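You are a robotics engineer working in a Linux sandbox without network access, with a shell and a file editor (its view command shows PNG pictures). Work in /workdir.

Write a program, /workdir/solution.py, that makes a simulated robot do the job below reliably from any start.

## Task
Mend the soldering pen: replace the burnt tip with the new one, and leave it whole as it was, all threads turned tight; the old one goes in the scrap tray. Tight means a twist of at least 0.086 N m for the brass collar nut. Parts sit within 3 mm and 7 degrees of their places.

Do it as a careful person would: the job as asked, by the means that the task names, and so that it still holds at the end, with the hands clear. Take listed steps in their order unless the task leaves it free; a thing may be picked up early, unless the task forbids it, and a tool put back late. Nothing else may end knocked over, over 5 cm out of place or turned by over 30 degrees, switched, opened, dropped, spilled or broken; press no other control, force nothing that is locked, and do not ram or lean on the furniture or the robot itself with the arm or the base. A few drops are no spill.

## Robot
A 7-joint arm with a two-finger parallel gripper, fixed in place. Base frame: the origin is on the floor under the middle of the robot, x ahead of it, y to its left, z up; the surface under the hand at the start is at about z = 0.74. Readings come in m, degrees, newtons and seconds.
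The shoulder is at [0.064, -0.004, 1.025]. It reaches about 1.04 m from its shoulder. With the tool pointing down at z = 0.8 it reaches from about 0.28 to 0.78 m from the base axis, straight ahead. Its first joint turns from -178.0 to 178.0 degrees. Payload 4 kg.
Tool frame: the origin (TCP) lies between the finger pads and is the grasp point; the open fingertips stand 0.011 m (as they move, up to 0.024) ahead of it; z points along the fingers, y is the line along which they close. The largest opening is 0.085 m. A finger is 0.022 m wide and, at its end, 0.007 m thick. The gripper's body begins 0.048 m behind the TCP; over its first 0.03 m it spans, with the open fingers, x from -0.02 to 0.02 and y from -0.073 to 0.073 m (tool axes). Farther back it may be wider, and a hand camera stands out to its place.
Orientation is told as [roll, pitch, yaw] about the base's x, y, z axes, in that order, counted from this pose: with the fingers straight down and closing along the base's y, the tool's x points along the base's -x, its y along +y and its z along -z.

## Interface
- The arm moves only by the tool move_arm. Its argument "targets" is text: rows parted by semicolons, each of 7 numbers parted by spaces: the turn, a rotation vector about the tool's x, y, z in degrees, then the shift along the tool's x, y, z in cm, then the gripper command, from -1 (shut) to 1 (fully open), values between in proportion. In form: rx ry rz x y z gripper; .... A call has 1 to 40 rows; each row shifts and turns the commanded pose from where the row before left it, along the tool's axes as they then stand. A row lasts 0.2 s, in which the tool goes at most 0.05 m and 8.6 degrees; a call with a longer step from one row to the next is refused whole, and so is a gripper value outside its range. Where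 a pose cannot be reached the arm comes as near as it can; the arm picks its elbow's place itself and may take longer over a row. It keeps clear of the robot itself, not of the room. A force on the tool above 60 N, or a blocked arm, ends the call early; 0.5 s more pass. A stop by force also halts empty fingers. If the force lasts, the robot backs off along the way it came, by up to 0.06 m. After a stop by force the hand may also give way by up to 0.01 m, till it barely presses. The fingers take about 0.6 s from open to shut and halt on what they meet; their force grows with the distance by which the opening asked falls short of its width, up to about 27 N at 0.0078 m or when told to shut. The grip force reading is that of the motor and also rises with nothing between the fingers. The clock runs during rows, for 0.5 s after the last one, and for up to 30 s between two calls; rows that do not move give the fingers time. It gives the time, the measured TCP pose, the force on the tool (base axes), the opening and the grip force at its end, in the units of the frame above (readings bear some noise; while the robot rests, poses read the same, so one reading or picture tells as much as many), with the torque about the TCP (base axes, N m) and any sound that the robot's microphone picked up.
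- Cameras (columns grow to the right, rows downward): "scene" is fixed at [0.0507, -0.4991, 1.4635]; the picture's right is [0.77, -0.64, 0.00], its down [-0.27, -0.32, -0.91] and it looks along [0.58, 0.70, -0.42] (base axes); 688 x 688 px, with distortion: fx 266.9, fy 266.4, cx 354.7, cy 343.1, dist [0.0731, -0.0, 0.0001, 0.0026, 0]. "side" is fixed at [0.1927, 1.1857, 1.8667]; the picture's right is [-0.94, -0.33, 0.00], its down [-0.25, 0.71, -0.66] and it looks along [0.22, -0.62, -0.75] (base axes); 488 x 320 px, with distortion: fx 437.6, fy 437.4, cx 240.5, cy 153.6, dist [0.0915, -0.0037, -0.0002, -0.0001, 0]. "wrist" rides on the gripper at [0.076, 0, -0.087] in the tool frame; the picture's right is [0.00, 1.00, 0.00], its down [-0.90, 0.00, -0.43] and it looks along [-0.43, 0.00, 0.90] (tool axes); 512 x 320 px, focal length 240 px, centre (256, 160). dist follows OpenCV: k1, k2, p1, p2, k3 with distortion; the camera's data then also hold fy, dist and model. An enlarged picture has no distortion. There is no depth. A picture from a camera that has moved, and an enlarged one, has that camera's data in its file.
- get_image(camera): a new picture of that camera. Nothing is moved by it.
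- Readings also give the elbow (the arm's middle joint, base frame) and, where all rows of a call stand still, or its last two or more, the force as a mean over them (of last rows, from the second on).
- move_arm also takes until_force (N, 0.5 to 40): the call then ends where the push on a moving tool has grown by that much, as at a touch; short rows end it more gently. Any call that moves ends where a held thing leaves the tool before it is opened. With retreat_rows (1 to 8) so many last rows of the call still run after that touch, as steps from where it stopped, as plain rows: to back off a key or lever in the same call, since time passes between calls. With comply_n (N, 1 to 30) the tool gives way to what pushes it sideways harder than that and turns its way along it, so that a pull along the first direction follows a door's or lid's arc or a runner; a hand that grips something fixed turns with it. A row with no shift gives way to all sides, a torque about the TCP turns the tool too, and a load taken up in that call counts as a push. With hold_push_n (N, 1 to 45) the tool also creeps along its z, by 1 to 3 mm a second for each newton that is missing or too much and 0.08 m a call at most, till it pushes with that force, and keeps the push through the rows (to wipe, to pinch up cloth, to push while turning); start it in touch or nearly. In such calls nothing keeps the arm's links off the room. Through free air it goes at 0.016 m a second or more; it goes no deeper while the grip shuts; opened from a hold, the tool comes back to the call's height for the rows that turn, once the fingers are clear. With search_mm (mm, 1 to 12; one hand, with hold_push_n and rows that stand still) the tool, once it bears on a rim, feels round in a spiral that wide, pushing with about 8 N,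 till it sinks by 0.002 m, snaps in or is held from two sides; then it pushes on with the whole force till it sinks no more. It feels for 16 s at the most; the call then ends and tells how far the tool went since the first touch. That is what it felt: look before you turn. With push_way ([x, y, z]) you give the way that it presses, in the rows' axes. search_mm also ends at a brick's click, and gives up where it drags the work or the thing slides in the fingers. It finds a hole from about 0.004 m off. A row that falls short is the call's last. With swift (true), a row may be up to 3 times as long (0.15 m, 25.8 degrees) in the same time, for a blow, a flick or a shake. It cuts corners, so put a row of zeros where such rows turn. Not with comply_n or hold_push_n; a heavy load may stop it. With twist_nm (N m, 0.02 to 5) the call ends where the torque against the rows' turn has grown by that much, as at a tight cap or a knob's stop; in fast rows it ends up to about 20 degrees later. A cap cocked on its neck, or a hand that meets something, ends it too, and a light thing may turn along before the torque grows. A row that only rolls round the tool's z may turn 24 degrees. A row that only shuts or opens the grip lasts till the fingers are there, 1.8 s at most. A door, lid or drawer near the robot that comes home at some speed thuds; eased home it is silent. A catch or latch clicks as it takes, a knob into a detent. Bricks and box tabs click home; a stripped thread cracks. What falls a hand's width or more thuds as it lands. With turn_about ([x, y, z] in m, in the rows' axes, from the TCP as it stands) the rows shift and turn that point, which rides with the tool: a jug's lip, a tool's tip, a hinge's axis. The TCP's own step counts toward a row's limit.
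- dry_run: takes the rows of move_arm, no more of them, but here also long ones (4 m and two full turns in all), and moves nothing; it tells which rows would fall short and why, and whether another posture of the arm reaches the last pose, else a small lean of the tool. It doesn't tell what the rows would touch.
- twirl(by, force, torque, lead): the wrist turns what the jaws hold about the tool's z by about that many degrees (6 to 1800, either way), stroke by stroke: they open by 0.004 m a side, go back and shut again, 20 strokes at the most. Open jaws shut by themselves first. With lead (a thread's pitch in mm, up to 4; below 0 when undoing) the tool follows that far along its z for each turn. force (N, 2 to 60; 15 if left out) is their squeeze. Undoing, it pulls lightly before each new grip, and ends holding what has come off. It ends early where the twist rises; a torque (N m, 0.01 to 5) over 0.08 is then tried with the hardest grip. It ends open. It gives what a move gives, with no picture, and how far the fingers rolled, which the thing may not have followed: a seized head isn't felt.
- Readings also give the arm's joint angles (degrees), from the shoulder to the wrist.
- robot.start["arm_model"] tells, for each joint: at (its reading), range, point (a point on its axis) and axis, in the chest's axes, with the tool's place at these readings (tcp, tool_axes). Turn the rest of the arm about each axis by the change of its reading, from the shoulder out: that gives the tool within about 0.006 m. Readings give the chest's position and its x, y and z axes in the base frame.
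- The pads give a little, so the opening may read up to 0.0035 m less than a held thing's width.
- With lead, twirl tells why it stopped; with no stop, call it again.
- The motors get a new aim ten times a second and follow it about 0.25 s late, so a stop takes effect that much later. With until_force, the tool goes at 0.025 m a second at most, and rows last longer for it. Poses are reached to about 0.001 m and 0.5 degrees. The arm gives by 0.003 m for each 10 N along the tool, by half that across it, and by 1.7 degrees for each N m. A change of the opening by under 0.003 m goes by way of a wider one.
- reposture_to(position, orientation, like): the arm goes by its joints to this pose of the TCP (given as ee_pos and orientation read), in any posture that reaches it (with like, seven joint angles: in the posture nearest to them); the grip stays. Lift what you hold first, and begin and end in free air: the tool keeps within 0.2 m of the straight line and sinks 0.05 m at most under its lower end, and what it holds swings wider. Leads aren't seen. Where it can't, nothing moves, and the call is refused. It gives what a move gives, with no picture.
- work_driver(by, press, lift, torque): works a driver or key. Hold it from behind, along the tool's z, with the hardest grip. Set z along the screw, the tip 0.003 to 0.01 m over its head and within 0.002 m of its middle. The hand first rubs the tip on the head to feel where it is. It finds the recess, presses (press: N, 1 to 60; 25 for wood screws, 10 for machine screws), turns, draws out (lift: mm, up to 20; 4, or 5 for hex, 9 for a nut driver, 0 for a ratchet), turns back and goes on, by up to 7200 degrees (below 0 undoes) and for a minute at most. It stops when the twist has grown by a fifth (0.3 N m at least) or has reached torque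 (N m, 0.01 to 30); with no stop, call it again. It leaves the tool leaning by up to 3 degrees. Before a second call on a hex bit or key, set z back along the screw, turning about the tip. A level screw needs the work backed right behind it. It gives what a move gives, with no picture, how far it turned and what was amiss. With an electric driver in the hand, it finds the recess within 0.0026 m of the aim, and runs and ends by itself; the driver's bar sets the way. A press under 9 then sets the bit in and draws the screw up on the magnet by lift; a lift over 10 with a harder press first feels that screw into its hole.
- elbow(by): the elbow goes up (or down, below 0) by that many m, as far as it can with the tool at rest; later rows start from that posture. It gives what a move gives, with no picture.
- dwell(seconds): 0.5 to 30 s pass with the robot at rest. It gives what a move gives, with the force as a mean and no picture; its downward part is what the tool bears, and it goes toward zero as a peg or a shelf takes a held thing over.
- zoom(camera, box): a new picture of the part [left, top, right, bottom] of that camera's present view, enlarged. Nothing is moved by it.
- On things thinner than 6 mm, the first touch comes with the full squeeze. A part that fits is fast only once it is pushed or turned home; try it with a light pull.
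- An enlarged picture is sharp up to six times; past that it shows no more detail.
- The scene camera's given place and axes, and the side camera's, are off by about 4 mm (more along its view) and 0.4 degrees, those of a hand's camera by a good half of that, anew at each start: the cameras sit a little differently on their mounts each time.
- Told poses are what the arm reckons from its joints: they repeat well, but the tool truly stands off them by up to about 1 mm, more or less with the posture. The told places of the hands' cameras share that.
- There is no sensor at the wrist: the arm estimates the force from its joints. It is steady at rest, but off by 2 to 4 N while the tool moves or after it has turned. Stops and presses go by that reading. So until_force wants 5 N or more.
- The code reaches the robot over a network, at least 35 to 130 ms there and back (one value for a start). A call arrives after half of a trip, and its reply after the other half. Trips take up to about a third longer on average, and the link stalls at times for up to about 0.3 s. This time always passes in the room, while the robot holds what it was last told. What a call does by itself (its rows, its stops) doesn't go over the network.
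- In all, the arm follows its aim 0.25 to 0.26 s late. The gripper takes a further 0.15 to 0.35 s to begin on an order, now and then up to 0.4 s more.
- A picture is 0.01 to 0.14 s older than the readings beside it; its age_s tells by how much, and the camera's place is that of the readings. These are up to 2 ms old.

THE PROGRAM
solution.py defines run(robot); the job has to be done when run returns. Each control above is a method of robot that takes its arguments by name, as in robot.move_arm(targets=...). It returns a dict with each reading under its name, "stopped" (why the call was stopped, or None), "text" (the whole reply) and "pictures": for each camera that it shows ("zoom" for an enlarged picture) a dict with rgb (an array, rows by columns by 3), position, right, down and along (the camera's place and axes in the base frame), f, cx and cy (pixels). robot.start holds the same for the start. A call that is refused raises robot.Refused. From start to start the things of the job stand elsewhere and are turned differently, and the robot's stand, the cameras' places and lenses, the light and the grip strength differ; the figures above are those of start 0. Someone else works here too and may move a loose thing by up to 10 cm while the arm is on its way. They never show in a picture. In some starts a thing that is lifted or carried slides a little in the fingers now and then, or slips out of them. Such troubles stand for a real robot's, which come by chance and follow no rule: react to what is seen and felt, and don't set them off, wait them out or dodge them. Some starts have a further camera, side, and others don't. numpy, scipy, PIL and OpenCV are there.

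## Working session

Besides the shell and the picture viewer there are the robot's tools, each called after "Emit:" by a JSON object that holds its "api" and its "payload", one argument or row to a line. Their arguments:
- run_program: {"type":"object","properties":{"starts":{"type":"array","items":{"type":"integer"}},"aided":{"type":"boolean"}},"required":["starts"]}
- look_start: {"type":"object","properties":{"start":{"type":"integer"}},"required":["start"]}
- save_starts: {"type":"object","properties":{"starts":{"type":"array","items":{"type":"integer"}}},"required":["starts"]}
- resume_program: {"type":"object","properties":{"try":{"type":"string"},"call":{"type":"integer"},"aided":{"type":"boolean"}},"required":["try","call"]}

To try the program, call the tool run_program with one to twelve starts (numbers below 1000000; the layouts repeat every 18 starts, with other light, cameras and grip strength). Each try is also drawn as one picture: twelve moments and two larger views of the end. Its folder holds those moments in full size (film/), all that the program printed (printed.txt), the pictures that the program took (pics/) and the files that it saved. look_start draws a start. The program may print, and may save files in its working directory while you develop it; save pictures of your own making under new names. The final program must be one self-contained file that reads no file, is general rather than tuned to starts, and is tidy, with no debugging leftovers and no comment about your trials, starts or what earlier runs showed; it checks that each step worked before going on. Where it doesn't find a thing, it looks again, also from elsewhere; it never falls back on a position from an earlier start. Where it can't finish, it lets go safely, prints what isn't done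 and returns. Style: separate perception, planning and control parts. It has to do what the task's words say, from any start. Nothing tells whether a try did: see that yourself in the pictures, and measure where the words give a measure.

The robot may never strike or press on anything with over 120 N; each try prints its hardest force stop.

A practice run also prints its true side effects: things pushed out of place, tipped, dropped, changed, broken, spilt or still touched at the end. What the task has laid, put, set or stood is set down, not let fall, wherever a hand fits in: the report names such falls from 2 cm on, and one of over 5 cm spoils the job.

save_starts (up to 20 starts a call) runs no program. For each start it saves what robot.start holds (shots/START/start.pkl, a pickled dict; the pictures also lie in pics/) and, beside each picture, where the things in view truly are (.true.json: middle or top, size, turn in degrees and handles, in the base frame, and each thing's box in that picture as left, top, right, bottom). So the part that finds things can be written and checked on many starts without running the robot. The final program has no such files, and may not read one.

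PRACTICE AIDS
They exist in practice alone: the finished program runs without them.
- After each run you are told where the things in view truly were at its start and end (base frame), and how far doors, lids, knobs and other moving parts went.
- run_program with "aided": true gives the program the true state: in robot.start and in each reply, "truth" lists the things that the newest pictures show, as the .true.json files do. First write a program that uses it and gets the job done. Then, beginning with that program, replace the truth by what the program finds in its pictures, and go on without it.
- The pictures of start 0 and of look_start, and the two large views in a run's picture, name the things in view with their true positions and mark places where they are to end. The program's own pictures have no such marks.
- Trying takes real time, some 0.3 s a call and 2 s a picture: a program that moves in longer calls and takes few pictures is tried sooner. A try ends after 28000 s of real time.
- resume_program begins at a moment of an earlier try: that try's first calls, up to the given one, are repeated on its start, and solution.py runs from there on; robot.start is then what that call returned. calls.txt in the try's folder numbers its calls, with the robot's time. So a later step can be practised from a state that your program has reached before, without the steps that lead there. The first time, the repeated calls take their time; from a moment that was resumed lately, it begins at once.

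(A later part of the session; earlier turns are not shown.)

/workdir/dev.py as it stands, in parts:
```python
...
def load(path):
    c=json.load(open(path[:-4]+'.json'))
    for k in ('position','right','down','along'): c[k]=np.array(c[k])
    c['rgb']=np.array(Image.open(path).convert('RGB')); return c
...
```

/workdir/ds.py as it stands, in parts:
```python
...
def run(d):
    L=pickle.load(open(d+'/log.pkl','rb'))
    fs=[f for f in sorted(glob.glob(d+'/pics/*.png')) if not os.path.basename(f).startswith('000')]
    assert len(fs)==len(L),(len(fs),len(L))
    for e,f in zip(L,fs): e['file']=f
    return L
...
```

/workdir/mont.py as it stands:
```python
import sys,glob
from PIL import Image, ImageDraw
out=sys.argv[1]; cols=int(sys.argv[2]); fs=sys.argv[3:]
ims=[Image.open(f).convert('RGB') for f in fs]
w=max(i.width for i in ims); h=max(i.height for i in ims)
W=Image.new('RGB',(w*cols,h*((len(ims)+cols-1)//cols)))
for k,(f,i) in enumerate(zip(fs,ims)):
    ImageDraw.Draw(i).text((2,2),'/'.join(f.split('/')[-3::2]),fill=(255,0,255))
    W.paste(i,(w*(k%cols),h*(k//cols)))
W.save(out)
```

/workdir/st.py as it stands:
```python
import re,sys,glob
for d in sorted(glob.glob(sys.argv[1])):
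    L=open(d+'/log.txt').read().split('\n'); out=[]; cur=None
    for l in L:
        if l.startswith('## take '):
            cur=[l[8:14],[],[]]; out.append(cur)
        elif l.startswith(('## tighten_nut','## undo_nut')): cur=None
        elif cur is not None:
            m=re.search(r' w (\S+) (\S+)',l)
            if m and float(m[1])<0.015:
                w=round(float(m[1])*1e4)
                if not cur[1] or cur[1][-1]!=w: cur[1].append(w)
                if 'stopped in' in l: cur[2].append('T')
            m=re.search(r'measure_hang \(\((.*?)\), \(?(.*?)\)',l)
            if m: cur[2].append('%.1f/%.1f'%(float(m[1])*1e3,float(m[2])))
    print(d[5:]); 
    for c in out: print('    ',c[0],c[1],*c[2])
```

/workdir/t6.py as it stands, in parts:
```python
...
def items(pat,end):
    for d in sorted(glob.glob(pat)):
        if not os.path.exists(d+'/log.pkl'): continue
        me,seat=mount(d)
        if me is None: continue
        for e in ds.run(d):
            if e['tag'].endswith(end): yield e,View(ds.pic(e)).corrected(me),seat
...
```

Emit:
{"api": "run_program", "payload": {
  "starts": [200,201,202,203,204,205,206,207,208,209,210,211],
  "aided": true
}}

```text
start 200: the program ran to its end; ended at 507 s after 347 calls; force stops 0; side effects: none; picture: runs/025_start200/film.png
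truly, at the start (base frame, m): new tip middle [0.504, 0.52, 0.772], turned -109.0 degrees; steel barrel middle [0.55, 0.4, 0.902], turned -90.0 degrees; brass collar nut middle [0.55, 0.4, 0.875], turned -90.0 degrees; burnt tip middle [0.55, 0.4, 0.922], turned -90.0 degrees; scrap top [0.513, 0.235, 0.744], turned -126.0 degrees; blue patch plug middle [0.432, 0.084, 0.746], turned 0.0 degrees; yellow patch plug middle [0.385, 0.074, 0.746], turned 0.0 degrees; red patch plug middle [0.526, 0.087, 0.746], turned 0.0 degrees; scrap tray middle [0.513, 0.235, 0.749], turned -126.0 degrees; white patch plug middle [0.479, -0.066, 0.744], turned 0.0 degrees; blue patch lead middle [0.432, -0.085, 0.743]; black patch plug middle [0.573, -0.063, 0.746], turned 0.0 degrees; red patch lead middle [0.526, -0.085, 0.743]; yellow patch lead middle [0.385, -0.16, 0.742]
truly, at the end (base frame, m): new tip middle [0.55, 0.4, 0.922], turned -117.0 degrees; steel barrel middle [0.55, 0.4, 0.902], turned -69.0 degrees; brass collar nut middle [0.55, 0.4, 0.875], turned 67.0 degrees; burnt tip middle [0.507, 0.235, 0.748], turned -104.0 degrees; scrap top [0.512, 0.235, 0.744], turned -126.0 degrees; scrap tray middle [0.512, 0.235, 0.749], turned -126.0 degrees; wooden tip rest middle [0.57, 0.497, 0.751], turned -109.0 degrees; blue patch plug middle [0.432, 0.084, 0.746], turned 0.0 degrees; red patch plug middle [0.526, 0.087, 0.746], turned 0.0 degrees; yellow patch plug middle [0.385, 0.074, 0.746], turned 0.0 degrees
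Setback while trying to put the burnt tip in the scrap tray: the burnt tip slid down in the fingers.
end t 506.9 calls 347

start 201: the program ran to its end; ended at 485 s after 330 calls; force stops 0; side effects: none; picture: runs/025_start201/film.png
truly, at the start (base frame, m): new tip middle [0.382, 0.323, 0.772], turned -67.0 degrees; steel barrel middle [0.5, 0.25, 0.902], turned -90.0 degrees; brass collar nut middle [0.5, 0.25, 0.875], turned -90.0 degrees; scrap top [0.476, 0.098, 0.744], turned -99.0 degrees
truly, at the end (base frame, m): new tip middle [0.5, 0.25, 0.922], turned -80.0 degrees; steel barrel middle [0.5, 0.25, 0.902], turned -78.0 degrees; brass collar nut middle [0.5, 0.25, 0.875], turned 95.0 degrees; burnt tip middle [0.478, 0.105, 0.748], turned -130.0 degrees; scrap top [0.476, 0.098, 0.744], turned -99.0 degrees; scrap tray middle [0.476, 0.098, 0.749], turned -99.0 degrees; wooden tip rest middle [0.446, 0.35, 0.751], turned -67.0 degrees; tip leaflet middle [0.74, 0.229, 0.873], turned -100.0 degrees; blue patch plug middle [0.382, -0.066, 0.746], turned 0.0 degrees; red patch plug middle [0.476, -0.063, 0.746], turned 0.0 degrees
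end t 484.9 calls 330

start 202: the program ran to its end; ended at 474 s after 325 calls; force stops 0; side effects: none; picture: runs/025_start202/film.png
truly, at the start (base frame, m): new tip middle [0.352, 0.4, 0.772], turned -80.0 degrees; steel barrel middle [0.45, 0.3, 0.902], turned -90.0 degrees; brass collar nut middle [0.45, 0.3, 0.875], turned -90.0 degrees; burnt tip middle [0.45, 0.3, 0.922], turned -90.0 degrees; scrap top [0.369, 0.194, 0.744], turned -107.0 degrees; scrap tray middle [0.369, 0.194, 0.749], turned -107.0 degrees; wooden tip rest middle [0.421, 0.411, 0.751], turned -80.0 degrees
truly, at the end (base frame, m): new tip middle [0.45, 0.3, 0.922], turned -93.0 degrees; steel barrel middle [0.45, 0.3, 0.902], turned -73.0 degrees; brass collar nut middle [0.45, 0.3, 0.875], turned 56.0 degrees; burnt tip middle [0.364, 0.199, 0.748], turned -110.0 degrees; scrap top [0.369, 0.193, 0.744], turned -107.0 degrees; scrap tray middle [0.369, 0.193, 0.749], turned -107.0 degrees; wooden tip rest middle [0.421, 0.411, 0.751], turned -80.0 degrees; blue patch plug middle [0.332, -0.016, 0.746], turned 0.0 degrees; red patch plug middle [0.426, -0.013, 0.746], turned 0.0 degrees
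end t 473.6 calls 325

start 203: the program ran to its end; ended at 480 s after 333 calls; force stops 0; side effects: none; picture: runs/025_start203/film.png
truly, at the start (base frame, m): new tip middle [0.34, 0.476, 0.772], turned -119.0 degrees; steel barrel middle [0.45, 0.3, 0.902], turned -90.0 degrees; brass collar nut middle [0.45, 0.3, 0.875], turned -90.0 degrees; burnt tip middle [0.45, 0.3, 0.922], turned -90.0 degrees; scrap top [0.396, 0.116, 0.744], turned -57.0 degrees; wooden tip rest middle [0.401, 0.442, 0.751], turned -119.0 degrees
truly, at the end (base frame, m): new tip middle [0.45, 0.3, 0.922], turned -135.0 degrees; steel barrel middle [0.45, 0.299, 0.902], turned -72.0 degrees; brass collar nut middle [0.45, 0.3, 0.875], turned -1.0 degrees; burnt tip middle [0.386, 0.115, 0.748], turned -107.0 degrees; scrap top [0.396, 0.117, 0.744], turned -57.0 degrees; scrap tray middle [0.396, 0.117, 0.749], turned -57.0 degrees; wooden tip rest middle [0.401, 0.442, 0.751], turned -119.0 degrees; blue patch plug middle [0.332, -0.016, 0.746], turned 0.0 degrees; red patch plug middle [0.426, -0.013, 0.746], turned 0.0 degrees
end t 479.8 calls 333

start 204: the program ran to its end; ended at 536 s after 356 calls; force stops 0; side effects: none; picture: runs/025_start204/film.png
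truly, at the start (base frame, m): new tip middle [0.465, 0.458, 0.772], turned -71.0 degrees; steel barrel middle [0.6, 0.4, 0.902], turned -90.0 degrees; brass collar nut middle [0.6, 0.4, 0.875], turned -90.0 degrees; scrap top [0.582, 0.227, 0.744], turned -71.0 degrees
truly, at the end (base frame, m): new tip middle [0.6, 0.401, 0.922], turned -80.0 degrees; steel barrel middle [0.6, 0.4, 0.902], turned -72.0 degrees; brass collar nut middle [0.6, 0.4, 0.875], turned 125.0 degrees; burnt tip middle [0.573, 0.235, 0.748], turned -115.0 degrees; scrap top [0.582, 0.227, 0.744], turned -71.0 degrees; scrap tray middle [0.582, 0.227, 0.749], turned -71.0 degrees; wooden tip rest middle [0.531, 0.48, 0.751], turned -71.0 degrees; blue patch plug middle [0.482, 0.084, 0.746], turned 0.0 degrees; yellow patch plug middle [0.435, 0.074, 0.746], turned 0.0 degrees; red patch plug middle [0.576, 0.087, 0.746], turned 0.0 degrees
Setback while trying to take off the barrel: the barrel slid down in the fingers.
end t 536.1 calls 356

start 205: the program ran to its end; ended at 509 s after 339 calls; force stops 0; side effects: none; picture: runs/025_start205/film.png
truly, at the start (base frame, m): new tip middle [0.452, 0.327, 0.772], turned -87.0 degrees; steel barrel middle [0.55, 0.25, 0.902], turned -90.0 degrees; brass collar nut middle [0.55, 0.25, 0.875], turned -90.0 degrees; burnt tip middle [0.55, 0.25, 0.922], turned -90.0 degrees; scrap top [0.535, 0.078, 0.744], turned -97.0 degrees; yellow patch plug middle [0.385, -0.076, 0.746], turned 0.0 degrees; blue patch plug middle [0.432, -0.066, 0.746], turned 0.0 degrees; red patch plug middle [0.526, -0.063, 0.746], turned 0.0 degrees; scrap tray middle [0.535, 0.078, 0.749], turned -97.0 degrees
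truly, at the end (base frame, m): new tip middle [0.55, 0.25, 0.922], turned -96.0 degrees; steel barrel middle [0.55, 0.25, 0.902], turned -127.0 degrees; brass collar nut middle [0.55, 0.25, 0.875], turned 7.0 degrees; burnt tip middle [0.525, 0.084, 0.748], turned -121.0 degrees; scrap top [0.535, 0.078, 0.744], turned -97.0 degrees; wooden tip rest middle [0.522, 0.33, 0.751], turned -87.0 degrees; scrap tray middle [0.535, 0.078, 0.749], turned -97.0 degrees; tip leaflet middle [0.766, 0.213, 0.873], turned -86.0 degrees; blue patch plug middle [0.432, -0.066, 0.746], turned 0.0 degrees
Setback while trying to take off the barrel: the part slipped out of the fingers.
end t 509.2 calls 339

start 206: the program ran to its end; ended at 531 s after 436 calls; force stops 0; side effects: none; picture: runs/025_start206/film.png
truly, at the start (base frame, m): new tip middle [0.38, 0.578, 0.772], turned -111.0 degrees; steel barrel middle [0.5, 0.4, 0.902], turned -90.0 degrees; brass collar nut middle [0.5, 0.4, 0.875], turned -90.0 degrees; scrap top [0.494, 0.228, 0.744], turned -75.0 degrees
truly, at the end (base frame, m): new tip middle [0.357, 0.57, 0.754], turned -72.0 degrees; steel barrel middle [0.418, 0.46, 0.766], turned 33.0 degrees; brass collar nut middle [0.419, 0.459, 0.746], turned -166.0 degrees; burnt tip middle [0.484, 0.229, 0.748], turned -98.0 degrees; scrap top [0.494, 0.229, 0.744], turned -75.0 degrees
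Setback while trying to fit the new tip: the part slipped out of the fingers.
Setback while trying to fit the new tip: the new tip was not found.
Setback while trying to fit the new tip: the new tip was not found.
Setback while trying to fit the new tip: the new tip was not found.
Setback while trying to fit the new tip: the new tip was not found.
Not done: fit the new tip; put the barrel back; tighten the collar nut
end t 531.0 calls 436

start 207: the program ran to its end; ended at 479 s after 328 calls; force stops 0; side effects: none; picture: runs/025_start207/film.png
truly, at the start (base frame, m): new tip middle [0.312, 0.514, 0.772], turned -77.0 degrees; steel barrel middle [0.4, 0.4, 0.902], turned -90.0 degrees; brass collar nut middle [0.4, 0.4, 0.875], turned -90.0 degrees; scrap top [0.287, 0.291, 0.744], turned -77.0 degrees
truly, at the end (base frame, m): new tip middle [0.4, 0.4, 0.922], turned -62.0 degrees; steel barrel middle [0.4, 0.4, 0.902], turned -61.0 degrees; brass collar nut middle [0.4, 0.4, 0.875], turned 14.0 degrees; burnt tip middle [0.283, 0.282, 0.748], turned -39.0 degrees; scrap top [0.287, 0.29, 0.744], turned -77.0 degrees; scrap tray middle [0.287, 0.29, 0.749], turned -77.0 degrees; wooden tip rest middle [0.38, 0.53, 0.751], turned -77.0 degrees; blue patch plug middle [0.282, 0.084, 0.746], turned 0.0 degrees; red patch plug middle [0.376, 0.087, 0.746], turned 0.0 degrees; yellow patch plug middle [0.235, 0.074, 0.746], turned 0.0 degrees; tip leaflet middle [0.667, 0.38, 0.873], turned -83.0 degrees
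end t 479.1 calls 328

start 208: the program ran to its end; ended at 498 s after 327 calls; force stops 0; side effects: none; picture: runs/025_start208/film.png
truly, at the start (base frame, m): new tip middle [0.375, 0.536, 0.772], turned -79.0 degrees; steel barrel middle [0.45, 0.4, 0.902], turned -90.0 degrees; brass collar nut middle [0.45, 0.4, 0.875], turned -90.0 degrees; scrap top [0.348, 0.272, 0.744], turned -90.0 degrees; red patch plug middle [0.426, 0.087, 0.746], turned 0.0 degrees; blue patch plug middle [0.332, 0.084, 0.746], turned 0.0 degrees; yellow patch plug middle [0.285, 0.074, 0.746], turned 0.0 degrees; black patch plug middle [0.473, -0.063, 0.746], turned 0.0 degrees; white patch plug middle [0.379, -0.066, 0.744], turned 0.0 degrees; red patch lead middle [0.426, -0.085, 0.743]; blue patch lead middle [0.332, -0.085, 0.743]; scrap tray middle [0.348, 0.272, 0.749], turned -90.0 degrees
truly, at the end (base frame, m): new tip middle [0.45, 0.399, 0.922], turned -92.0 degrees; steel barrel middle [0.45, 0.4, 0.902], turned -65.0 degrees; brass collar nut middle [0.45, 0.4, 0.875], turned 110.0 degrees; burnt tip middle [0.337, 0.274, 0.748], turned -100.0 degrees; scrap top [0.348, 0.271, 0.744], turned -90.0 degrees; scrap tray middle [0.348, 0.271, 0.749], turned -90.0 degrees; blue patch plug middle [0.332, 0.084, 0.746], turned 0.0 degrees; tip leaflet middle [0.693, 0.359, 0.873], turned -92.0 degrees; wooden tip rest middle [0.443, 0.55, 0.751], turned -79.0 degrees; red patch plug middle [0.426, 0.087, 0.746], turned 0.0 degrees; yellow patch plug middle [0.285, 0.074, 0.746], turned 0.0 degrees
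end t 497.8 calls 327

start 209: the program ran to its end; ended at 539 s after 352 calls; force stops 0; side effects: none; picture: runs/025_start209/film.png
truly, at the start (base frame, m): new tip middle [0.441, 0.479, 0.772], turned -100.0 degrees; steel barrel middle [0.6, 0.35, 0.902], turned -90.0 degrees; brass collar nut middle [0.6, 0.35, 0.875], turned -90.0 degrees; burnt tip middle [0.6, 0.35, 0.922], turned -90.0 degrees; scrap top [0.584, 0.224, 0.744], turned -127.0 degrees; blue patch plug middle [0.482, 0.034, 0.746], turned 0.0 degrees; yellow patch plug middle [0.435, 0.024, 0.746], turned 0.0 degrees; red patch plug middle [0.576, 0.037, 0.746], turned 0.0 degrees; scrap tray middle [0.584, 0.224, 0.749], turned -127.0 degrees
truly, at the end (base frame, m): new tip middle [0.6, 0.35, 0.922], turned -118.0 degrees; steel barrel middle [0.6, 0.35, 0.902], turned -75.0 degrees; brass collar nut middle [0.6, 0.35, 0.875], turned 56.0 degrees; burnt tip middle [0.574, 0.228, 0.748], turned -109.0 degrees; scrap top [0.584, 0.224, 0.744], turned -127.0 degrees; scrap tray middle [0.584, 0.224, 0.749], turned -127.0 degrees; wooden tip rest middle [0.51, 0.466, 0.751], turned -100.0 degrees; blue patch plug middle [0.482, 0.034, 0.746], turned 0.0 degrees; yellow patch plug middle [0.435, 0.024, 0.746], turned 0.0 degrees; red patch plug middle [0.576, 0.037, 0.746], turned 0.0 degrees; tip leaflet middle [0.825, 0.348, 0.873], turned -89.0 degrees
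Setback while trying to take off the barrel: the barrel slid down in the fingers.
end t 538.5 calls 352

start 210: the program ran to its end; ended at 464 s after 323 calls; force stops 0; side effects: none; picture: runs/025_start210/film.png
truly, at the start (base frame, m): new tip middle [0.396, 0.461, 0.772], turned -87.0 degrees; steel barrel middle [0.45, 0.3, 0.902], turned -90.0 degrees; brass collar nut middle [0.45, 0.3, 0.875], turned -90.0 degrees; burnt tip middle [0.45, 0.3, 0.922], turned -90.0 degrees; scrap top [0.439, 0.167, 0.744], turned -68.0 degrees
truly, at the end (base frame, m): new tip middle [0.45, 0.3, 0.922], turned -103.0 degrees; steel barrel middle [0.45, 0.3, 0.902], turned -72.0 degrees; brass collar nut middle [0.45, 0.3, 0.875], turned 33.0 degrees; burnt tip middle [0.432, 0.17, 0.748], turned -99.0 degrees; scrap top [0.439, 0.167, 0.744], turned -68.0 degrees; scrap tray middle [0.439, 0.167, 0.749], turned -68.0 degrees; wooden tip rest middle [0.466, 0.464, 0.751], turned -87.0 degrees; blue patch plug middle [0.332, -0.016, 0.746], turned 0.0 degrees; tip leaflet middle [0.709, 0.261, 0.873], turned -97.0 degrees; red patch plug middle [0.426, -0.013, 0.746], turned 0.0 degrees
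end t 464.4 calls 323

start 211: the program ran to its end; ended at 482 s after 325 calls; force stops 0; side effects: none; picture: runs/025_start211/film.png
truly, at the start (base frame, m): new tip middle [0.326, 0.449, 0.772], turned -97.0 degrees; steel barrel middle [0.45, 0.3, 0.902], turned -90.0 degrees; brass collar nut middle [0.45, 0.3, 0.875], turned -90.0 degrees; scrap top [0.352, 0.212, 0.744], turned -78.0 degrees
truly, at the end (base frame, m): new tip middle [0.45, 0.3, 0.922], turned -110.0 degrees; steel barrel middle [0.45, 0.3, 0.902], turned -73.0 degrees; brass collar nut middle [0.45, 0.3, 0.875], turned 95.0 degrees; burnt tip middle [0.341, 0.211, 0.748], turned -91.0 degrees; scrap top [0.352, 0.213, 0.744], turned -78.0 degrees; scrap tray middle [0.352, 0.213, 0.749], turned -78.0 degrees; wooden tip rest middle [0.395, 0.44, 0.751], turned -97.0 degrees; blue patch plug middle [0.332, -0.016, 0.746], turned 0.0 degrees; red patch plug middle [0.426, -0.013, 0.746], turned 0.0 degrees
end t 481.8 calls 325
```

```bash
cd /workdir && f(){ grep -n '' $1 | sed -n "/## take $2/,+$3p" | head -$3 | sed -e 's/F \[[^]]*\] [-0-9.]* //' -e 's/\[[-0-9]*, [-0-9]*, [-0-9]*\]//' | cut -c1-260 | grep -v '##' ; echo; }; f runs/025_start206/log.txt new 22; f runs/025_start205/log.txt barrel 26; f runs/025_start200/log.txt burnt 14; f runs/024_start3/log.txt barrel 28 | tail -12;  python3 st.py 'runs/025*' | cut -c1-150
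```

```text
247:170 move 264.8 [0.378, 0.5767, 0.8299] [0.1, -0.2, 18.9] w 0.034 0.0     
248:171 move 265.8 [0.3798, 0.578, 0.7961] [0.1, -0.3, 18.9] w 0.034 0.0     
249:172 move 267.5 [0.3794, 0.5776, 0.7751] [0.1, -0.2, 18.4] w 0.034 0.0  12   
251:173 move 268.7 [0.3794, 0.5777, 0.776] [0.1, -0.2, 18.4] w 0.0081 33.5      | new ([0.38, 0.578, 0.773], -111.0, 0)
253:174 move 270.4 [0.3798, 0.5778, 0.791] [0.1, -0.1, 18.4] w 0.0081 33.9  6    | new ([0.381, 0.578, 0.788], -111.0, 0) | rest ([0.445, 0.552, 0.751], -112.0, 0)
254:175 move 272.4 [0.3794, 0.5778, 0.8234] [0.1, -0.2, 18.4] w 0.0081 33.9  12    | new ([0.38, 0.578, 0.82], -111.0, 0)
256:176 dwel 273.6 [0.3795, 0.5777, 0.8232] [0.1, -0.2, 18.4] w 0.0081 33.6     
257:177 zoom [159, 157, 346, 274] 
258:   > measure_hang ((0.025780152476348), (0.7181109467368253))
261:178 move 276.6 [0.38, 0.578, 0.9592] [0.1, -0.3, 18.4] w 0.0 27.1   stopped in row 11: the held thing left the tool; the command {'heard': 'thud'}  | new ([0.357, 0.57, 0.754], -72.0, 90)
262:!! bring Slipped('the part slipped out of the fingers')
263:!! put Slipped('the part slipped out of the fingers')
264:!! fit Slipped('the part slipped out of the fingers')
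266:179 move 278.0 [0.3799, 0.5778, 0.9576] [0.1, -0.2, 18.4] w 0.034 0.2     

136:108 move 177.3 [0.5508, 0.2495, 0.9618] [-0.3, -0.1, -103.3] w 0.0344 0.0     
137:109 move 178.4 [0.5504, 0.2497, 0.9355] [0.2, 0.1, -103.8] w 0.0344 0.0     
138:110 move 180.0 [0.5501, 0.25, 0.9144] [0.1, 0.1, -103.7] w 0.0344 0.0  12   
140:111 move 181.9 [0.5501, 0.25, 0.9143] [0.1, 0.1, -103.7] w 0.0108 14.4      | bar ([0.55, 0.249, 0.902], -79.0, 0)
142:112 move 184.0 [0.5497, 0.2498, 0.9297] [0.1, 0.1, -103.7] w 0.0104 14.1  6    | bar ([0.55, 0.25, 0.91], -81.0, 0) | nut ([0.55, 0.25, 0.883], 60.0, 0) | old ([0.55, 0.249, 0.922], -90.0, 1)
143:113 move 186.2 [0.5506, 0.2504, 0.9636] [0.1, 0.1, -103.7] w 0.0064 0.1  12 stopped in row 9: the held thing left the tool; the commande   | bar ([0.55, 0.25, 0.902], -125.0, 0) | nut ([0.55, 0.25, 0.881], 57.0, 0) | old ([0.55, 0.249, 0.922], -91.0, 1)
144:!! take Slipped('the part slipped out of the fingers')
145:!! take_off_barrel Slipped('the part slipped out of the fingers')
147:114 move 187.2 [0.5506, 0.2504, 0.9637] [0.1, 0.1, -103.7] w 0.0344 0.0     
150:115 move 190.1 [0.5502, 0.2498, 0.9801] [0.2, -0.3, -13.3] w 0.0344 0.0     
152:116 dwel 191.2 [0.5502, 0.2496, 0.98] [0.2, -0.3, -13.5] w 0.0344 0.1     
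153:117 zoom [200, 121, 313, 192] 
154:   > locate_upright (([0.5503, 0.2495, 0.8761]), (0.8116117361626269))
155:118 move 192.1 [0.5497, 0.2496, 1.0] [0.2, -0.3, -13.5] w 0.0344 0.1     
158:119 get_image  
160:   > choose_parking [0.5745 0.4238 0.7401]

188:140 move 220.0 [0.5492, 0.3998, 0.9806] [-0.1, 0.0, -1.9] w 0.034 0.2     
189:141 move 221.0 [0.5507, 0.3993, 0.9459] [-0.1, 0.0, -2.0] w 0.034 0.0     
190:142 move 222.4 [0.5504, 0.3993, 0.9265] [-0.1, 0.0, -2.0] w 0.034 0.0  12   
192:143 move 223.8 [0.5505, 0.3995, 0.9265] [-0.1, 0.0, -2.5] w 0.008 21.2      | old ([0.55, 0.4, 0.923], -99.0, 0)
194:144 move 225.3 [0.5503, 0.3992, 0.942] [0.0, 0.0, -2.5] w 0.0076 7.6  6    | old ([0.549, 0.399, 0.932], -78.0, 2)
195:145 move 227.6 [0.5498, 0.3996, 0.9811] [-0.1, 0.0, -2.4] w 0.008 20.8  12    | old ([0.55, 0.4, 0.964], -76.0, 2)
197:146 dwel 228.6 [0.5499, 0.3992, 0.9809] [-0.1, 0.0, -2.4] w 0.008 20.8      | old ([0.55, 0.399, 0.964], -76.0, 2)
198:147 zoom [162, 145, 351, 263] 
199:   > measure_hang ((0.03809568249229249), (0.6650517883246718))
200:!! take Setback('the burnt tip slid down in the fingers')

149:119 move 195.6 [0.4996, 0.2498, 0.9241] [0.2, 0.3, -98.6] w 0.0104 12.4      | bar ([0.5, 0.25, 0.908], -76.0, 0)
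150:120 move 196.6 [0.4995, 0.2499, 0.924] [0.3, 0.3, -73.4] w 0.0104 12.2      | bar ([0.5, 0.25, 0.908], -51.0, 0)
151:121 move 197.8 [0.4997, 0.2501, 0.925] [0.4, 0.3, -73.7] w 0.0104 12.7  6 stopped in row 2: the force on the tool changed by as much a   | bar ([0.5, 0.251, 0.907], -51.0, 0)
152:122 move 198.6 [0.4995, 0.25, 0.9252] [0.3, 0.3, -73.7] w 0.0104 12.0      | bar ([0.5, 0.25, 0.908], -51.0, 0)
153:123 move 199.6 [0.4996, 0.2499, 0.9253] [0.4, 0.2, -48.2] w 0.0104 12.5      | bar ([0.5, 0.25, 0.908], -26.0, 0) | nut ([0.5, 0.25, 0.881], 56.0, 0)
154:124 move 200.4 [0.4997, 0.2498, 0.9254] [0.3, 0.2, -48.5] w 0.0104 11.8  6   
155:125 move 202.7 [0.5007, 0.2504, 0.9642] [0.7, 0.1, -48.5] w 0.0052 0.1  12 stopped in row 9: the held thing left the tool; the commande   | bar ([0.5, 0.25, 0.902], -26.0, 0) | old ([0.5, 0.25, 0.923], -89.0, 0)
156:!! take Slipped('the part slipped out of the fingers')
157:!! take_off_barrel Slipped('the part slipped out of the fingers')
159:126 move 204.1 [0.5007, 0.2504, 0.9637] [0.7, 0.1, -48.5] w 0.0344 0.0      | old ([0.5, 0.249, 0.922], -89.0, 1)
162:127 move 205.7 [0.4999, 0.2503, 0.9794] [0.1, 0.2, -11.2] w 0.0344 0.0     

025_start200
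     barrel [112, 104] T 38.2/1.0 38.2/0.9 38.2/0.9 T 37.5/0.9
     burnt  [80, 76, 80] 38.1/0.7 38.2/0.7 T 38.2/0.7
     burnt  [76] 26.8/0.7 26.8/0.7 T
     new ti [76] 25.9/0.7 26.0/0.7 26.0/0.7 T 25.9/0.7
     barrel [104] 38.3/0.9 38.3/0.9 38.3/0.9 T 38.4/0.7
025_start201
     barrel [113, 104] T 39.1/1.0 39.1/1.0 39.1/1.0 T 38.6/0.9
     burnt  [75] 26.3/0.7 26.3/0.7 T
     new ti [75] 25.7/0.7 25.7/0.7 25.7/0.7 T 25.7/0.7
     barrel [104] 37.9/1.0 37.9/0.9 37.9/1.0 T 37.8/0.7
025_start202
     barrel [112, 109] T 37.9/0.9 37.9/0.9 37.9/0.9 T 37.9/0.9
     burnt  [80] 26.8/0.7 26.8/0.7 T
     new ti [80] 26.3/0.8 26.4/0.7 26.4/0.7 T 26.3/0.7
     barrel [104] 38.4/0.9 38.4/0.9 38.4/0.9 T 38.8/0.7
025_start203
     barrel [112, 108, 104] T 39.4/0.9 39.4/0.9 39.4/0.9 T 38.9/0.9
     burnt  [80] 27.3/0.7 27.4/0.7 T
     new ti [80] 26.6/0.7 26.6/0.7 26.5/0.8 T 26.5/0.7
     barrel [108, 104] 38.4/0.9 38.4/1.0 38.4/0.9 T 36.0/0.6
025_start204
     barrel [111, 108, 105] 44.8/0.9 44.8/0.9 T 43.7/0.7
     barrel [105] T 36.4/0.9 36.5/0.9 36.4/0.9 T 36.3/0.9
     burnt  [76] 25.7/0.7 25.7/0.6 T
     new ti [76] 26.9/0.8 26.9/0.7 26.9/0.8 T 26.9/0.8
     barrel [105] 38.5/0.9 38.6/1.0 38.5/1.0 T 38.9/0.7
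025_start205
     barrel [108, 104, 64] T
     barrel [104] T 38.9/0.9 38.9/0.9 38.9/0.9 T 38.9/0.9
     burnt  [76] 28.0/0.7 27.9/0.7 T
     new ti [80] 26.2/0.8 27.5/0.6 26.2/0.7 T 26.0/0.8
     barrel [104] 38.7/0.9 38.7/1.0 38.7/1.0 T 38.7/0.7
025_start206
     barrel [111, 104] T 38.7/1.0 38.7/0.9 38.7/0.9 T 38.7/0.9
     burnt  [81] 25.7/0.6 25.6/0.7 T
     new ti [81, 0] 25.8/0.7 T
025_start207
     barrel [112, 109, 105] T 38.9/0.9 38.9/0.9 38.9/0.9 T 38.6/0.9
     burnt  [75] 26.3/0.7 26.3/0.6 T
     new ti [82] 27.1/0.7 27.1/0.7 27.1/0.7 T 27.1/0.7
     barrel [105] 38.8/0.9 38.8/0.9 38.8/1.0 T 38.9/0.6
025_start208
     barrel [111] 38.0/0.9 38.0/0.9 38.0/0.9 T 37.6/0.9
     burnt  [80, 76] 26.1/0.7 26.2/0.7 T
     new ti [80] 24.6/0.8 24.7/0.7 24.7/0.7 T 24.7/0.7
     barrel [105] 38.5/0.9 38.5/1.0 38.5/1.0 T 38.6/0.6
025_start209
     barrel [112, 109, 105] T 68.7/0.9 68.7/0.9 T 68.7/0.7
     barrel [105] T 38.6/0.9 38.7/0.9 38.6/0.9 T 38.6/0.9
     burnt  [80] 28.2/0.7 28.1/0.7 T
     new ti [77] 26.3/0.7 26.2/0.7 26.3/0.7 T 26.3/0.7
     barrel [105] 39.1/0.9 39.1/1.0 39.1/0.9 T 39.2/0.7
025_start210
     barrel [112, 108, 104] T 39.4/1.0 39.4/0.9 39.4/0.9 T 38.3/0.9
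     burnt  [80] 26.9/0.7 26.9/0.7 T
     new ti [80] 26.4/0.8 26.4/0.7 26.4/0.7 T 26.3/0.8
     barrel [104] 38.7/0.9 38.7/0.9 38.7/1.0 T 38.9/0.7
025_start211
     barrel [112, 109, 104] T 38.0/1.0 38.0/0.9 37.9/0.9 T 37.7/0.9
     burnt  [80] 27.0/0.7 27.0/0.7
     new ti [77] 26.0/0.7 26.0/0.8 26.0/0.7 T 26.0/0.7
     barrel [104] 38.1/0.8 38.1/0.9 38.1/0.9 T 38.2/0.6
```

```bash
cd /workdir && sed -n '145,155p' runs/024_start3/log.txt | cut -c1-135; grep -n 'stopped' runs/024_start3/calls.txt | head -3 | cut -c1-600; sed -n '114,118p' runs/024_start3/calls.txt | cut -c1-500; cat x_catch.py; for d in runs/02[345]_*; do echo -n "${d#runs/}: "; sed -n '/## work_free/,/## hang\|!!/p' $d/log.txt | awk '/## work_free/{n++} n==1' | grep ' move ' | sed -e 's/.*move [0-9.]* \[[^,]*, [^,]*, \([0-9.]*\)\].* F \[[^,]*, [^,]*, \([-0-9.]*\)\].* w \([0-9.]*\) \([0-9.]*\) \[[^]]*\]\(.\{0,6\}\).*/\1 \2 \4 \5/' | awk '{printf "%.1f(%s%s) ", ($1-0.9145)*1000,$2,($5~/^s/?"T":""); g=$3} END{print " g",g}'; done
```

```text
115 move 191.8 [0.4996, 0.2504, 0.9203] [0.1, 0.5, -123.4] F [0.7, -0.2, -0.3] 0.06 w 0.0104 12.0 [11, -7, 33] 6 stopped in row 5: the 
116 move 192.6 [0.4996, 0.2501, 0.9212] [0.1, 0.4, -123.4] F [0.7, -0.2, -0.5] -0.01 w 0.0104 11.4 [11, -7, 33]     | bar ([0.5, 0.251,
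117 move 193.6 [0.4997, 0.2499, 0.922] [0.3, 0.3, -98.4] F [-0.1, -0.7, -1.0] -0.17 w 0.0104 12.6 [4, -3, 54]     | bar ([0.5, 0.25, 0.
118 move 194.8 [0.4998, 0.25, 0.9233] [0.3, 0.4, -98.6] F [0.5, 0.1, -0.5] 0.0 w 0.0104 11.7 [4, -3, 54] 6 stopped in row 3: the force 
119 move 195.6 [0.4996, 0.2498, 0.9241] [0.2, 0.3, -98.6] F [0.3, 0.0, -0.5] -0.01 w 0.0104 12.4 [4, -3, 54]     | bar ([0.5, 0.25, 0.9
120 move 196.6 [0.4995, 0.2499, 0.924] [0.3, 0.3, -73.4] F [0.4, -0.9, 0.1] -0.06 w 0.0104 12.2 [-3, 1, 76]     | bar ([0.5, 0.25, 0.90
121 move 197.8 [0.4997, 0.2501, 0.925] [0.4, 0.3, -73.7] F [0.9, -0.4, 0.4] 0.06 w 0.0104 12.7 [-3, 1, 76] 6 stopped in row 2: the forc
122 move 198.6 [0.4995, 0.25, 0.9252] [0.3, 0.3, -73.7] F [0.6, 0.0, 0.1] 0.05 w 0.0104 12.0 [-3, 1, 76]     | bar ([0.5, 0.25, 0.908],
123 move 199.6 [0.4996, 0.2499, 0.9253] [0.4, 0.2, -48.2] F [-0.1, 0.6, 1.1] -0.09 w 0.0104 12.5 [-10, 6, 98]     | bar ([0.5, 0.25, 0.
124 move 200.4 [0.4997, 0.2498, 0.9254] [0.3, 0.2, -48.5] F [0.9, 0.9, -6.3] 0.02 w 0.0104 11.8 [-10, 6, 98] 6   
125 move 202.7 [0.5007, 0.2504, 0.9642] [0.7, 0.1, -48.5] F [0.2, 0.5, -2.0] 0.15 w 0.0052 0.1 [-10, 5, 98] 12 stopped in row 9: the he
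114 190.2 s move_arm
115 191.8 s move_arm
116 192.6 s move_arm
117 193.6 s move_arm
118 194.8 s move_arm

def _run(robot):
    job=Job(robot); arm=job.arm
    T={t['name']:t for t in robot.start['truth']}
    job.seat=at_height(T['brass collar nut']['centre'],0.9)
    def nut(): return robot.T['nut'][0][2],robot.T['nut'][1]
    arm.move(at_height(arm.aim,1.02))
    job.spin_nut(-0.0064)
    for h,cw in ((0.005,0),(0.005,0),(0.0,0),(0.0,5),(0.0,10),(0.0,20),(0.0,0),(0.0,40)):
        for k in range(4):
            job.spin_nut(-0.0002)
            held=arm.aim
            if not arm.move(held+0.005*UP,step=0.001,touch=TOUCH): break
        if h<0.005: arm.move(held+h*UP,step=0.002)
        if cw: arm.roll(cw)
        arm.set_opening(WORK_OPENING)
        n1=nut()
        arm.move(job.seat+0.0145*UP,tool_axes(home_yaw(job.seat)-90),trim=True); arm.set_opening(0.0062)
        res=[]
        for j in range(4):
            stuck=arm.move(job.seat+0.03*UP,step=0.003,touch=6)
            res.append(('STUCK' if stuck else 'free',*nut()))
            if not stuck: break
            arm.move(job.seat+0.0225*UP); f=arm.reading['ft_force'][2]
            arm.roll(-25); res.append((f,arm.reading['ft_force'][2],*nut()))
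        arm.move(job.seat+0.0145*UP,step=0.005)
        print(h,cw,k,n1,*res)
        arm.set_opening(WORK_OPENING); arm.move(job.seat+0.0003*UP,step=0.005)
023_start100: 15.1(-1.4) 111.2(-0.1)  g 17.0
023_start101: 6.5(-1.0T) 7.1(-0.1) 7.8(-1.0) 14.7(0.3) 110.7(-1.3)  g 15.5
023_start102: 6.7(1.3T) 7.3(1.0) 7.5(-0.2) 15.2(-0.7) 111.0(-0.5)  g 18.8
023_start103: 6.4(-2.7T) 7.1(-2.2) 7.1(0.1) 14.6(-2.0) 110.4(0.1)  g 25.0
023_start104: 7.9(-2.8T) 7.9(-3.5) 7.9(-4.8) 15.6(-0.5) 111.8(0.7)  g 16.0
023_start105: 6.6(0.6T) 7.2(0.3) 7.7(0.6) 15.5(-0.6) 111.2(-1.5)  g 17.6
023_start106: 5.5(-1.3T) 5.5(-3.7) 7.6(0.6) 15.2(-0.4) 111.3(0.5)  g 23.0
023_start107: 5.6(-0.6T) 6.6(-1.7) 7.1(-1.4) 13.8(-0.1) 109.5(-0.8)  g 25.7
023_start25: 6.2(0.6T) 7.0(-0.3) 7.5(0.9) 14.6(-1.3) 111.1(-1.6)  g 13.2
023_start30: 6.0(-2.0T) 6.0(-3.4) 6.1(-4.1) 14.8(0.2) 110.9(-1.7)  g 15.0
023_start37: 6.9(-0.8T) 7.5(-0.8) 7.8(-0.9) 15.7(-2.6) 111.4(0.0)  g 25.8
023_start43: 6.1(-2.8T) 7.0(-1.0) 7.7(-1.7) 15.7(-0.5) 112.2(0.4)  g 15.1
024_start10: 5.1(-2.2T) 5.1(-3.3) 5.2(-3.5) 13.6(-1.1) 109.8(-1.3)  g 24.8
024_start11: 5.2(0.3T) 5.2(-3.4) 7.3(-0.7) 15.3(0.6) 111.1(0.7)  g 14.7
024_start12: 5.8(-1.8T) 5.9(-3.4) 5.9(-5.8) 14.2(-1.2) 111.3(-1.0)  g 21.8
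024_start13: 5.5(-0.7T) 6.7(-0.2) 7.0(-2.3) 15.0(-0.1) 111.1(0.6)  g 20.3
024_start14: 6.6(-3.7T) 6.6(-4.8) 6.7(-4.8) 14.9(-3.0) 111.4(1.6)  g 19.3
024_start15: 6.8(0.0T) 6.8(-1.4) 6.9(-1.4) 15.8(-0.4) 111.3(-0.7)  g 8.5
024_start2: 5.3(-0.2T) 6.4(-1.2) 6.7(-0.2) 15.1(0.2) 110.2(-1.4)  g 21.5
024_start3: 5.8(-0.3T) 6.7(-0.5) 7.5(-1.0) 8.8(-0.5T) 9.6(-0.5) 9.5(0.1) 10.5(0.4T) 10.7(0.1) 10.8(1.1) 10.9(-6.3) 49.7(-2.0T)  g 0.1
024_start4: 6.2(-0.4T) 7.1(-0.3) 7.7(-1.5) 14.0(-1.1) 110.9(0.1)  g 19.7
024_start5: 5.8(0.2T) 6.7(0.1) 7.0(0.0) 15.1(-0.1) 111.0(0.1)  g 12.9
024_start8: 5.8(1.0T) 6.7(0.6) 7.1(0.1) 14.4(-1.1) 110.5(-1.0)  g 23.3
024_start9: 5.4(-4.0T) 5.4(-4.6) 5.6(-5.3) 14.8(-0.6) 111.6(1.8)  g 19.3
025_start200: 5.2(1.4T) 6.4(1.2) 6.5(0.5) 14.9(-1.1) 110.7(-1.4)  g 9.6
025_start201: 6.7(-1.9T) 6.8(-4.1) 7.1(-3.9) 14.8(-1.7) 111.1(-0.1)  g 13.3
025_start202: 5.9(1.6T) 6.6(1.0) 7.0(0.8) 15.0(0.5) 110.7(-3.1)  g 16.8
025_start203: 6.4(0.0T) 7.8(-0.5) 8.0(-1.5) 14.8(-0.5) 110.7(1.6)  g 11.2
025_start204: 12.4(-3.5) 93.1(-0.4)  g 13.4
025_start205: 15.2(-1.9) 49.1(1.1T)  g 0.1
025_start206: 5.6(0.1T) 6.4(0.1) 6.4(0.0) 13.9(-1.7) 110.7(-1.0)  g 20.2
025_start207: 5.9(0.5T) 7.2(0.4) 7.4(-0.9) 13.7(-0.5) 110.6(0.4)  g 22.3
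025_start208: 14.6(-1.2) 110.9(-1.7)  g 13.5
025_start209: 7.3(0.7T) 7.2(0.4) 7.8(1.2) 14.9(-0.1) 110.9(-1.2)  g 17.3
025_start210: 6.2(-0.6T) 6.3(-3.2) 8.0(-2.1) 16.0(-0.5) 112.1(0.9)  g 12.5
025_start211: 5.7(0.4T) 6.7(-0.3) 7.0(-0.5) 14.6(0.7) 110.5(-1.7)  g 16.9
```

```bash
cd /workdir && for d in runs/022_*; do echo $d; grep -h 'dropped\|^nut' $d/printed.txt | cut -c1-120; done; python3 - <<'E'
import json
for t in json.load(open('shots/0/pics/000_scene.true.json')):
    print(t)
E
cat ds.py; sed -n 1,40p t6.py
```

```text
runs/022_start25
bar dropped at [0.5739 0.4232 0.8997] lies ([0.573, 0.424, 0.766], 15.0, 0)
nut ([0.572, 0.424, 0.746], -138.0, 0)
old dropped at [0.5498 0.2496 0.9805] lies ([0.55, 0.249, 0.922], -102.0, 1)
new dropped at [0.4518 0.3269 0.8235] lies ([0.452, 0.327, 0.772], -69.0, 0)
runs/022_start37
bar dropped at [0.3636 0.5009 0.8993] lies ([0.364, 0.501, 0.766], 51.0, 0)
nut ([0.364, 0.501, 0.746], -116.0, 0)
old dropped at [0.4377 0.384  1.0048] lies ([0.437, 0.384, 0.762], -157.0, 0)
new dropped at [0.3083 0.6258 0.8249] lies ([0.308, 0.625, 0.772], -74.0, 0)
runs/022_start44
bar dropped at [0.4072 0.4384 0.9006] lies ([0.408, 0.439, 0.766], 38.0, 0)
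nut ([0.408, 0.44, 0.746], 44.0, 0)
old dropped at [0.5004 0.3994 0.9802] lies ([0.5, 0.4, 0.922], -125.0, 1)
new dropped at [0.3802 0.5778 0.8239] lies ([0.381, 0.579, 0.772], -80.0, 0)
runs/022_start45
bar dropped at [0.4119 0.2955 0.8999] lies ([0.41, 0.304, 0.766], 17.0, 0)
nut ([0.41, 0.304, 0.746], 143.0, 0)
old dropped at [0.3545 0.3583 1.0051] lies ([0.354, 0.358, 0.762], -146.0, 0)
new dropped at [0.3125 0.5152 0.8243] lies ([0.312, 0.515, 0.772], -84.0, 0)
runs/022_start46
bar dropped at [0.3662 0.4571 0.9005] lies ([0.368, 0.458, 0.766], 43.0, 0)
nut ([0.368, 0.458, 0.746], 58.0, 0)
old dropped at [0.4491 0.3995 0.9801] lies ([0.45, 0.4, 0.922], -55.0, 1)
new dropped at [0.4114 0.4678 1.0056] lies ([0.412, 0.467, 0.762], -128.0, 0)
runs/022_start48
bar dropped at [0.3779 0.3786 0.9002] lies ([0.379, 0.377, 0.766], 28.0, 0)
nut ([0.379, 0.377, 0.746], -161.0, 0)
old dropped at [0.4455 0.2475 1.0056] lies ([0.474, 0.2, 0.748], 165.0, 90)
new dropped at [0.3963 0.4609 0.8245] lies ([0.396, 0.461, 0.772], -113.0, 0)
runs/022_start49
bar dropped at [0.4343 0.1075 0.8199] lies ([0.434, 0.107, 0.766], -13.0, 0)
nut ([0.434, 0.107, 0.746], 83.0, 0)
old dropped at [0.4107 0.2645 1.0049] lies ([0.631, 0.307, 0.744], 131.0, 90)
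new dropped at [0.3879 0.3744 1.006 ] lies ([0.387, 0.372, 0.762], -110.0, 0)
runs/022_start54
bar dropped at [0.5002 0.3933 1.0053] lies ([0.52, 0.355, 0.748], 31.0, 97)
nut ([0.511, 0.371, 0.75], -153.0, 90)
old dropped at [0.5009 0.4496 0.9815] lies ([0.442, 0.498, 0.762], -117.0, 90)
new dropped at [0.4615 0.5871 0.8241] lies ([0.461, 0.588, 0.772], -104.0, 0)
time_s
things
import pickle,glob,os,numpy as np
from PIL import Image
def run(d):
    L=pickle.load(open(d+'/log.pkl','rb'))
    fs=[f for f in sorted(glob.glob(d+'/pics/*.png')) if not os.path.basename(f).startswith('000')]
    assert len(fs)==len(L),(len(fs),len(L))
    for e,f in zip(L,fs): e['file']=f
    return L
def pic(e):
    c={k:(np.array(v) if isinstance(v,(list,tuple)) else v) for k,v in e['pic'].items()}
    c['rgb']=np.array(Image.open(e['file']).convert('RGB')); return c
def tagged(tag,pat='runs/011_*'):
    return [e for d in sorted(glob.glob(pat)) if os.path.exists(d+'/log.pkl') for e in run(d) if e['tag']==tag]
if __name__=='__main__':
    import sys
    print(' '.join(e['file'] for t in sys.argv[2:] for e in tagged(t,sys.argv[1])))
import sys,re,glob,pickle,os
from per import *
import ds
def mount(d):
    t=open(d+'/log.txt').read()
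    m=re.findall(r'calibrate_on_pen \(\(\[(.*?)\]\), \(\[(.*?)\]',t)
    if not m: return None,None
    return [np.array([float(x) for x in g.split(',')]) for g in m[-1]]
def items(pat,end):
    for d in sorted(glob.glob(pat)):
        if not os.path.exists(d+'/log.pkl'): continue
        me,seat=mount(d)
        if me is None: continue
        for e in ds.run(d):
            if e['tag'].endswith(end): yield e,View(ds.pic(e)).corrected(me),seat
def hangs(pat):
    for e,v,_ in items(pat,'hang'):
        p=np.array(e['r']['ee_pos']); w=e['r']['grip_width']
        if w<0.007: continue
        n='bar' if w>0.009 else min(('old','new'),key=lambda n:np.linalg.norm(p-e['T'][n][0]))
        yield e,v,n,p[2]-e['T'][n][0][2]+(0.026 if n=='bar' else 0.0223)
```

```bash
cd /workdir && python3 - <<'E'
import json
for t in json.load(open('shots/0/pics/000_scene.true.json'))['things']:
    print({k:v for k,v in t.items() if k not in('box','handles')})
import ds,subprocess
fs=[]
for d in ('runs/022_start54','runs/022_start49'):
    L=ds.run(d)[-16:]
    if d.endswith('54'): fs+=[L[i]['file'] for i in (0,1,2,4,5,6)]
    else: fs+=[L[i]['file'] for i in (0,2,3)]
subprocess.run(['python3','mont.py','m.png','3']+fs)
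E
```

```text
{'name': 'new tip', 'centre': [0.461, 0.588, 0.772], 'size': [0.008, 0.008, 0.045], 'yaw': -84.0, 'tilt': 0, 'foot_top_z': [0.75, 0.795]}
{'name': 'steel barrel', 'centre': [0.5, 0.45, 0.902], 'size': [0.015, 0.015, 0.051], 'yaw': -90.0, 'tilt': 0, 'foot_top_z': [0.876, 0.927]}
{'name': 'brass collar nut', 'centre': [0.5, 0.45, 0.875], 'size': [0.022, 0.021, 0.013], 'yaw': -90.0, 'tilt': 0, 'foot_top_z': [0.869, 0.882]}
{'name': 'scrap', 'top': [0.395, 0.442, 0.744], 'size': [0.094, 0.124], 'yaw': -178.0}
{'name': 'yellow patch plug', 'centre': [0.335, 0.124, 0.746], 'size': [0.012, 0.012, 0.054], 'yaw': 0.0, 'tilt': 90, 'foot_top_z': [0.74, 0.752]}
{'name': 'blue patch plug', 'centre': [0.382, 0.134, 0.746], 'size': [0.012, 0.012, 0.048], 'yaw': 0.0, 'tilt': 90, 'foot_top_z': [0.74, 0.752]}
{'name': 'red patch plug', 'centre': [0.476, 0.137, 0.746], 'size': [0.012, 0.012, 0.054], 'yaw': 0.0, 'tilt': 90, 'foot_top_z': [0.74, 0.752]}
{'name': 'scrap tray', 'centre': [0.395, 0.442, 0.749], 'size': [0.1, 0.13, 0.018], 'yaw': -178.0, 'tilt': 0, 'foot_top_z': [0.74, 0.758]}
```

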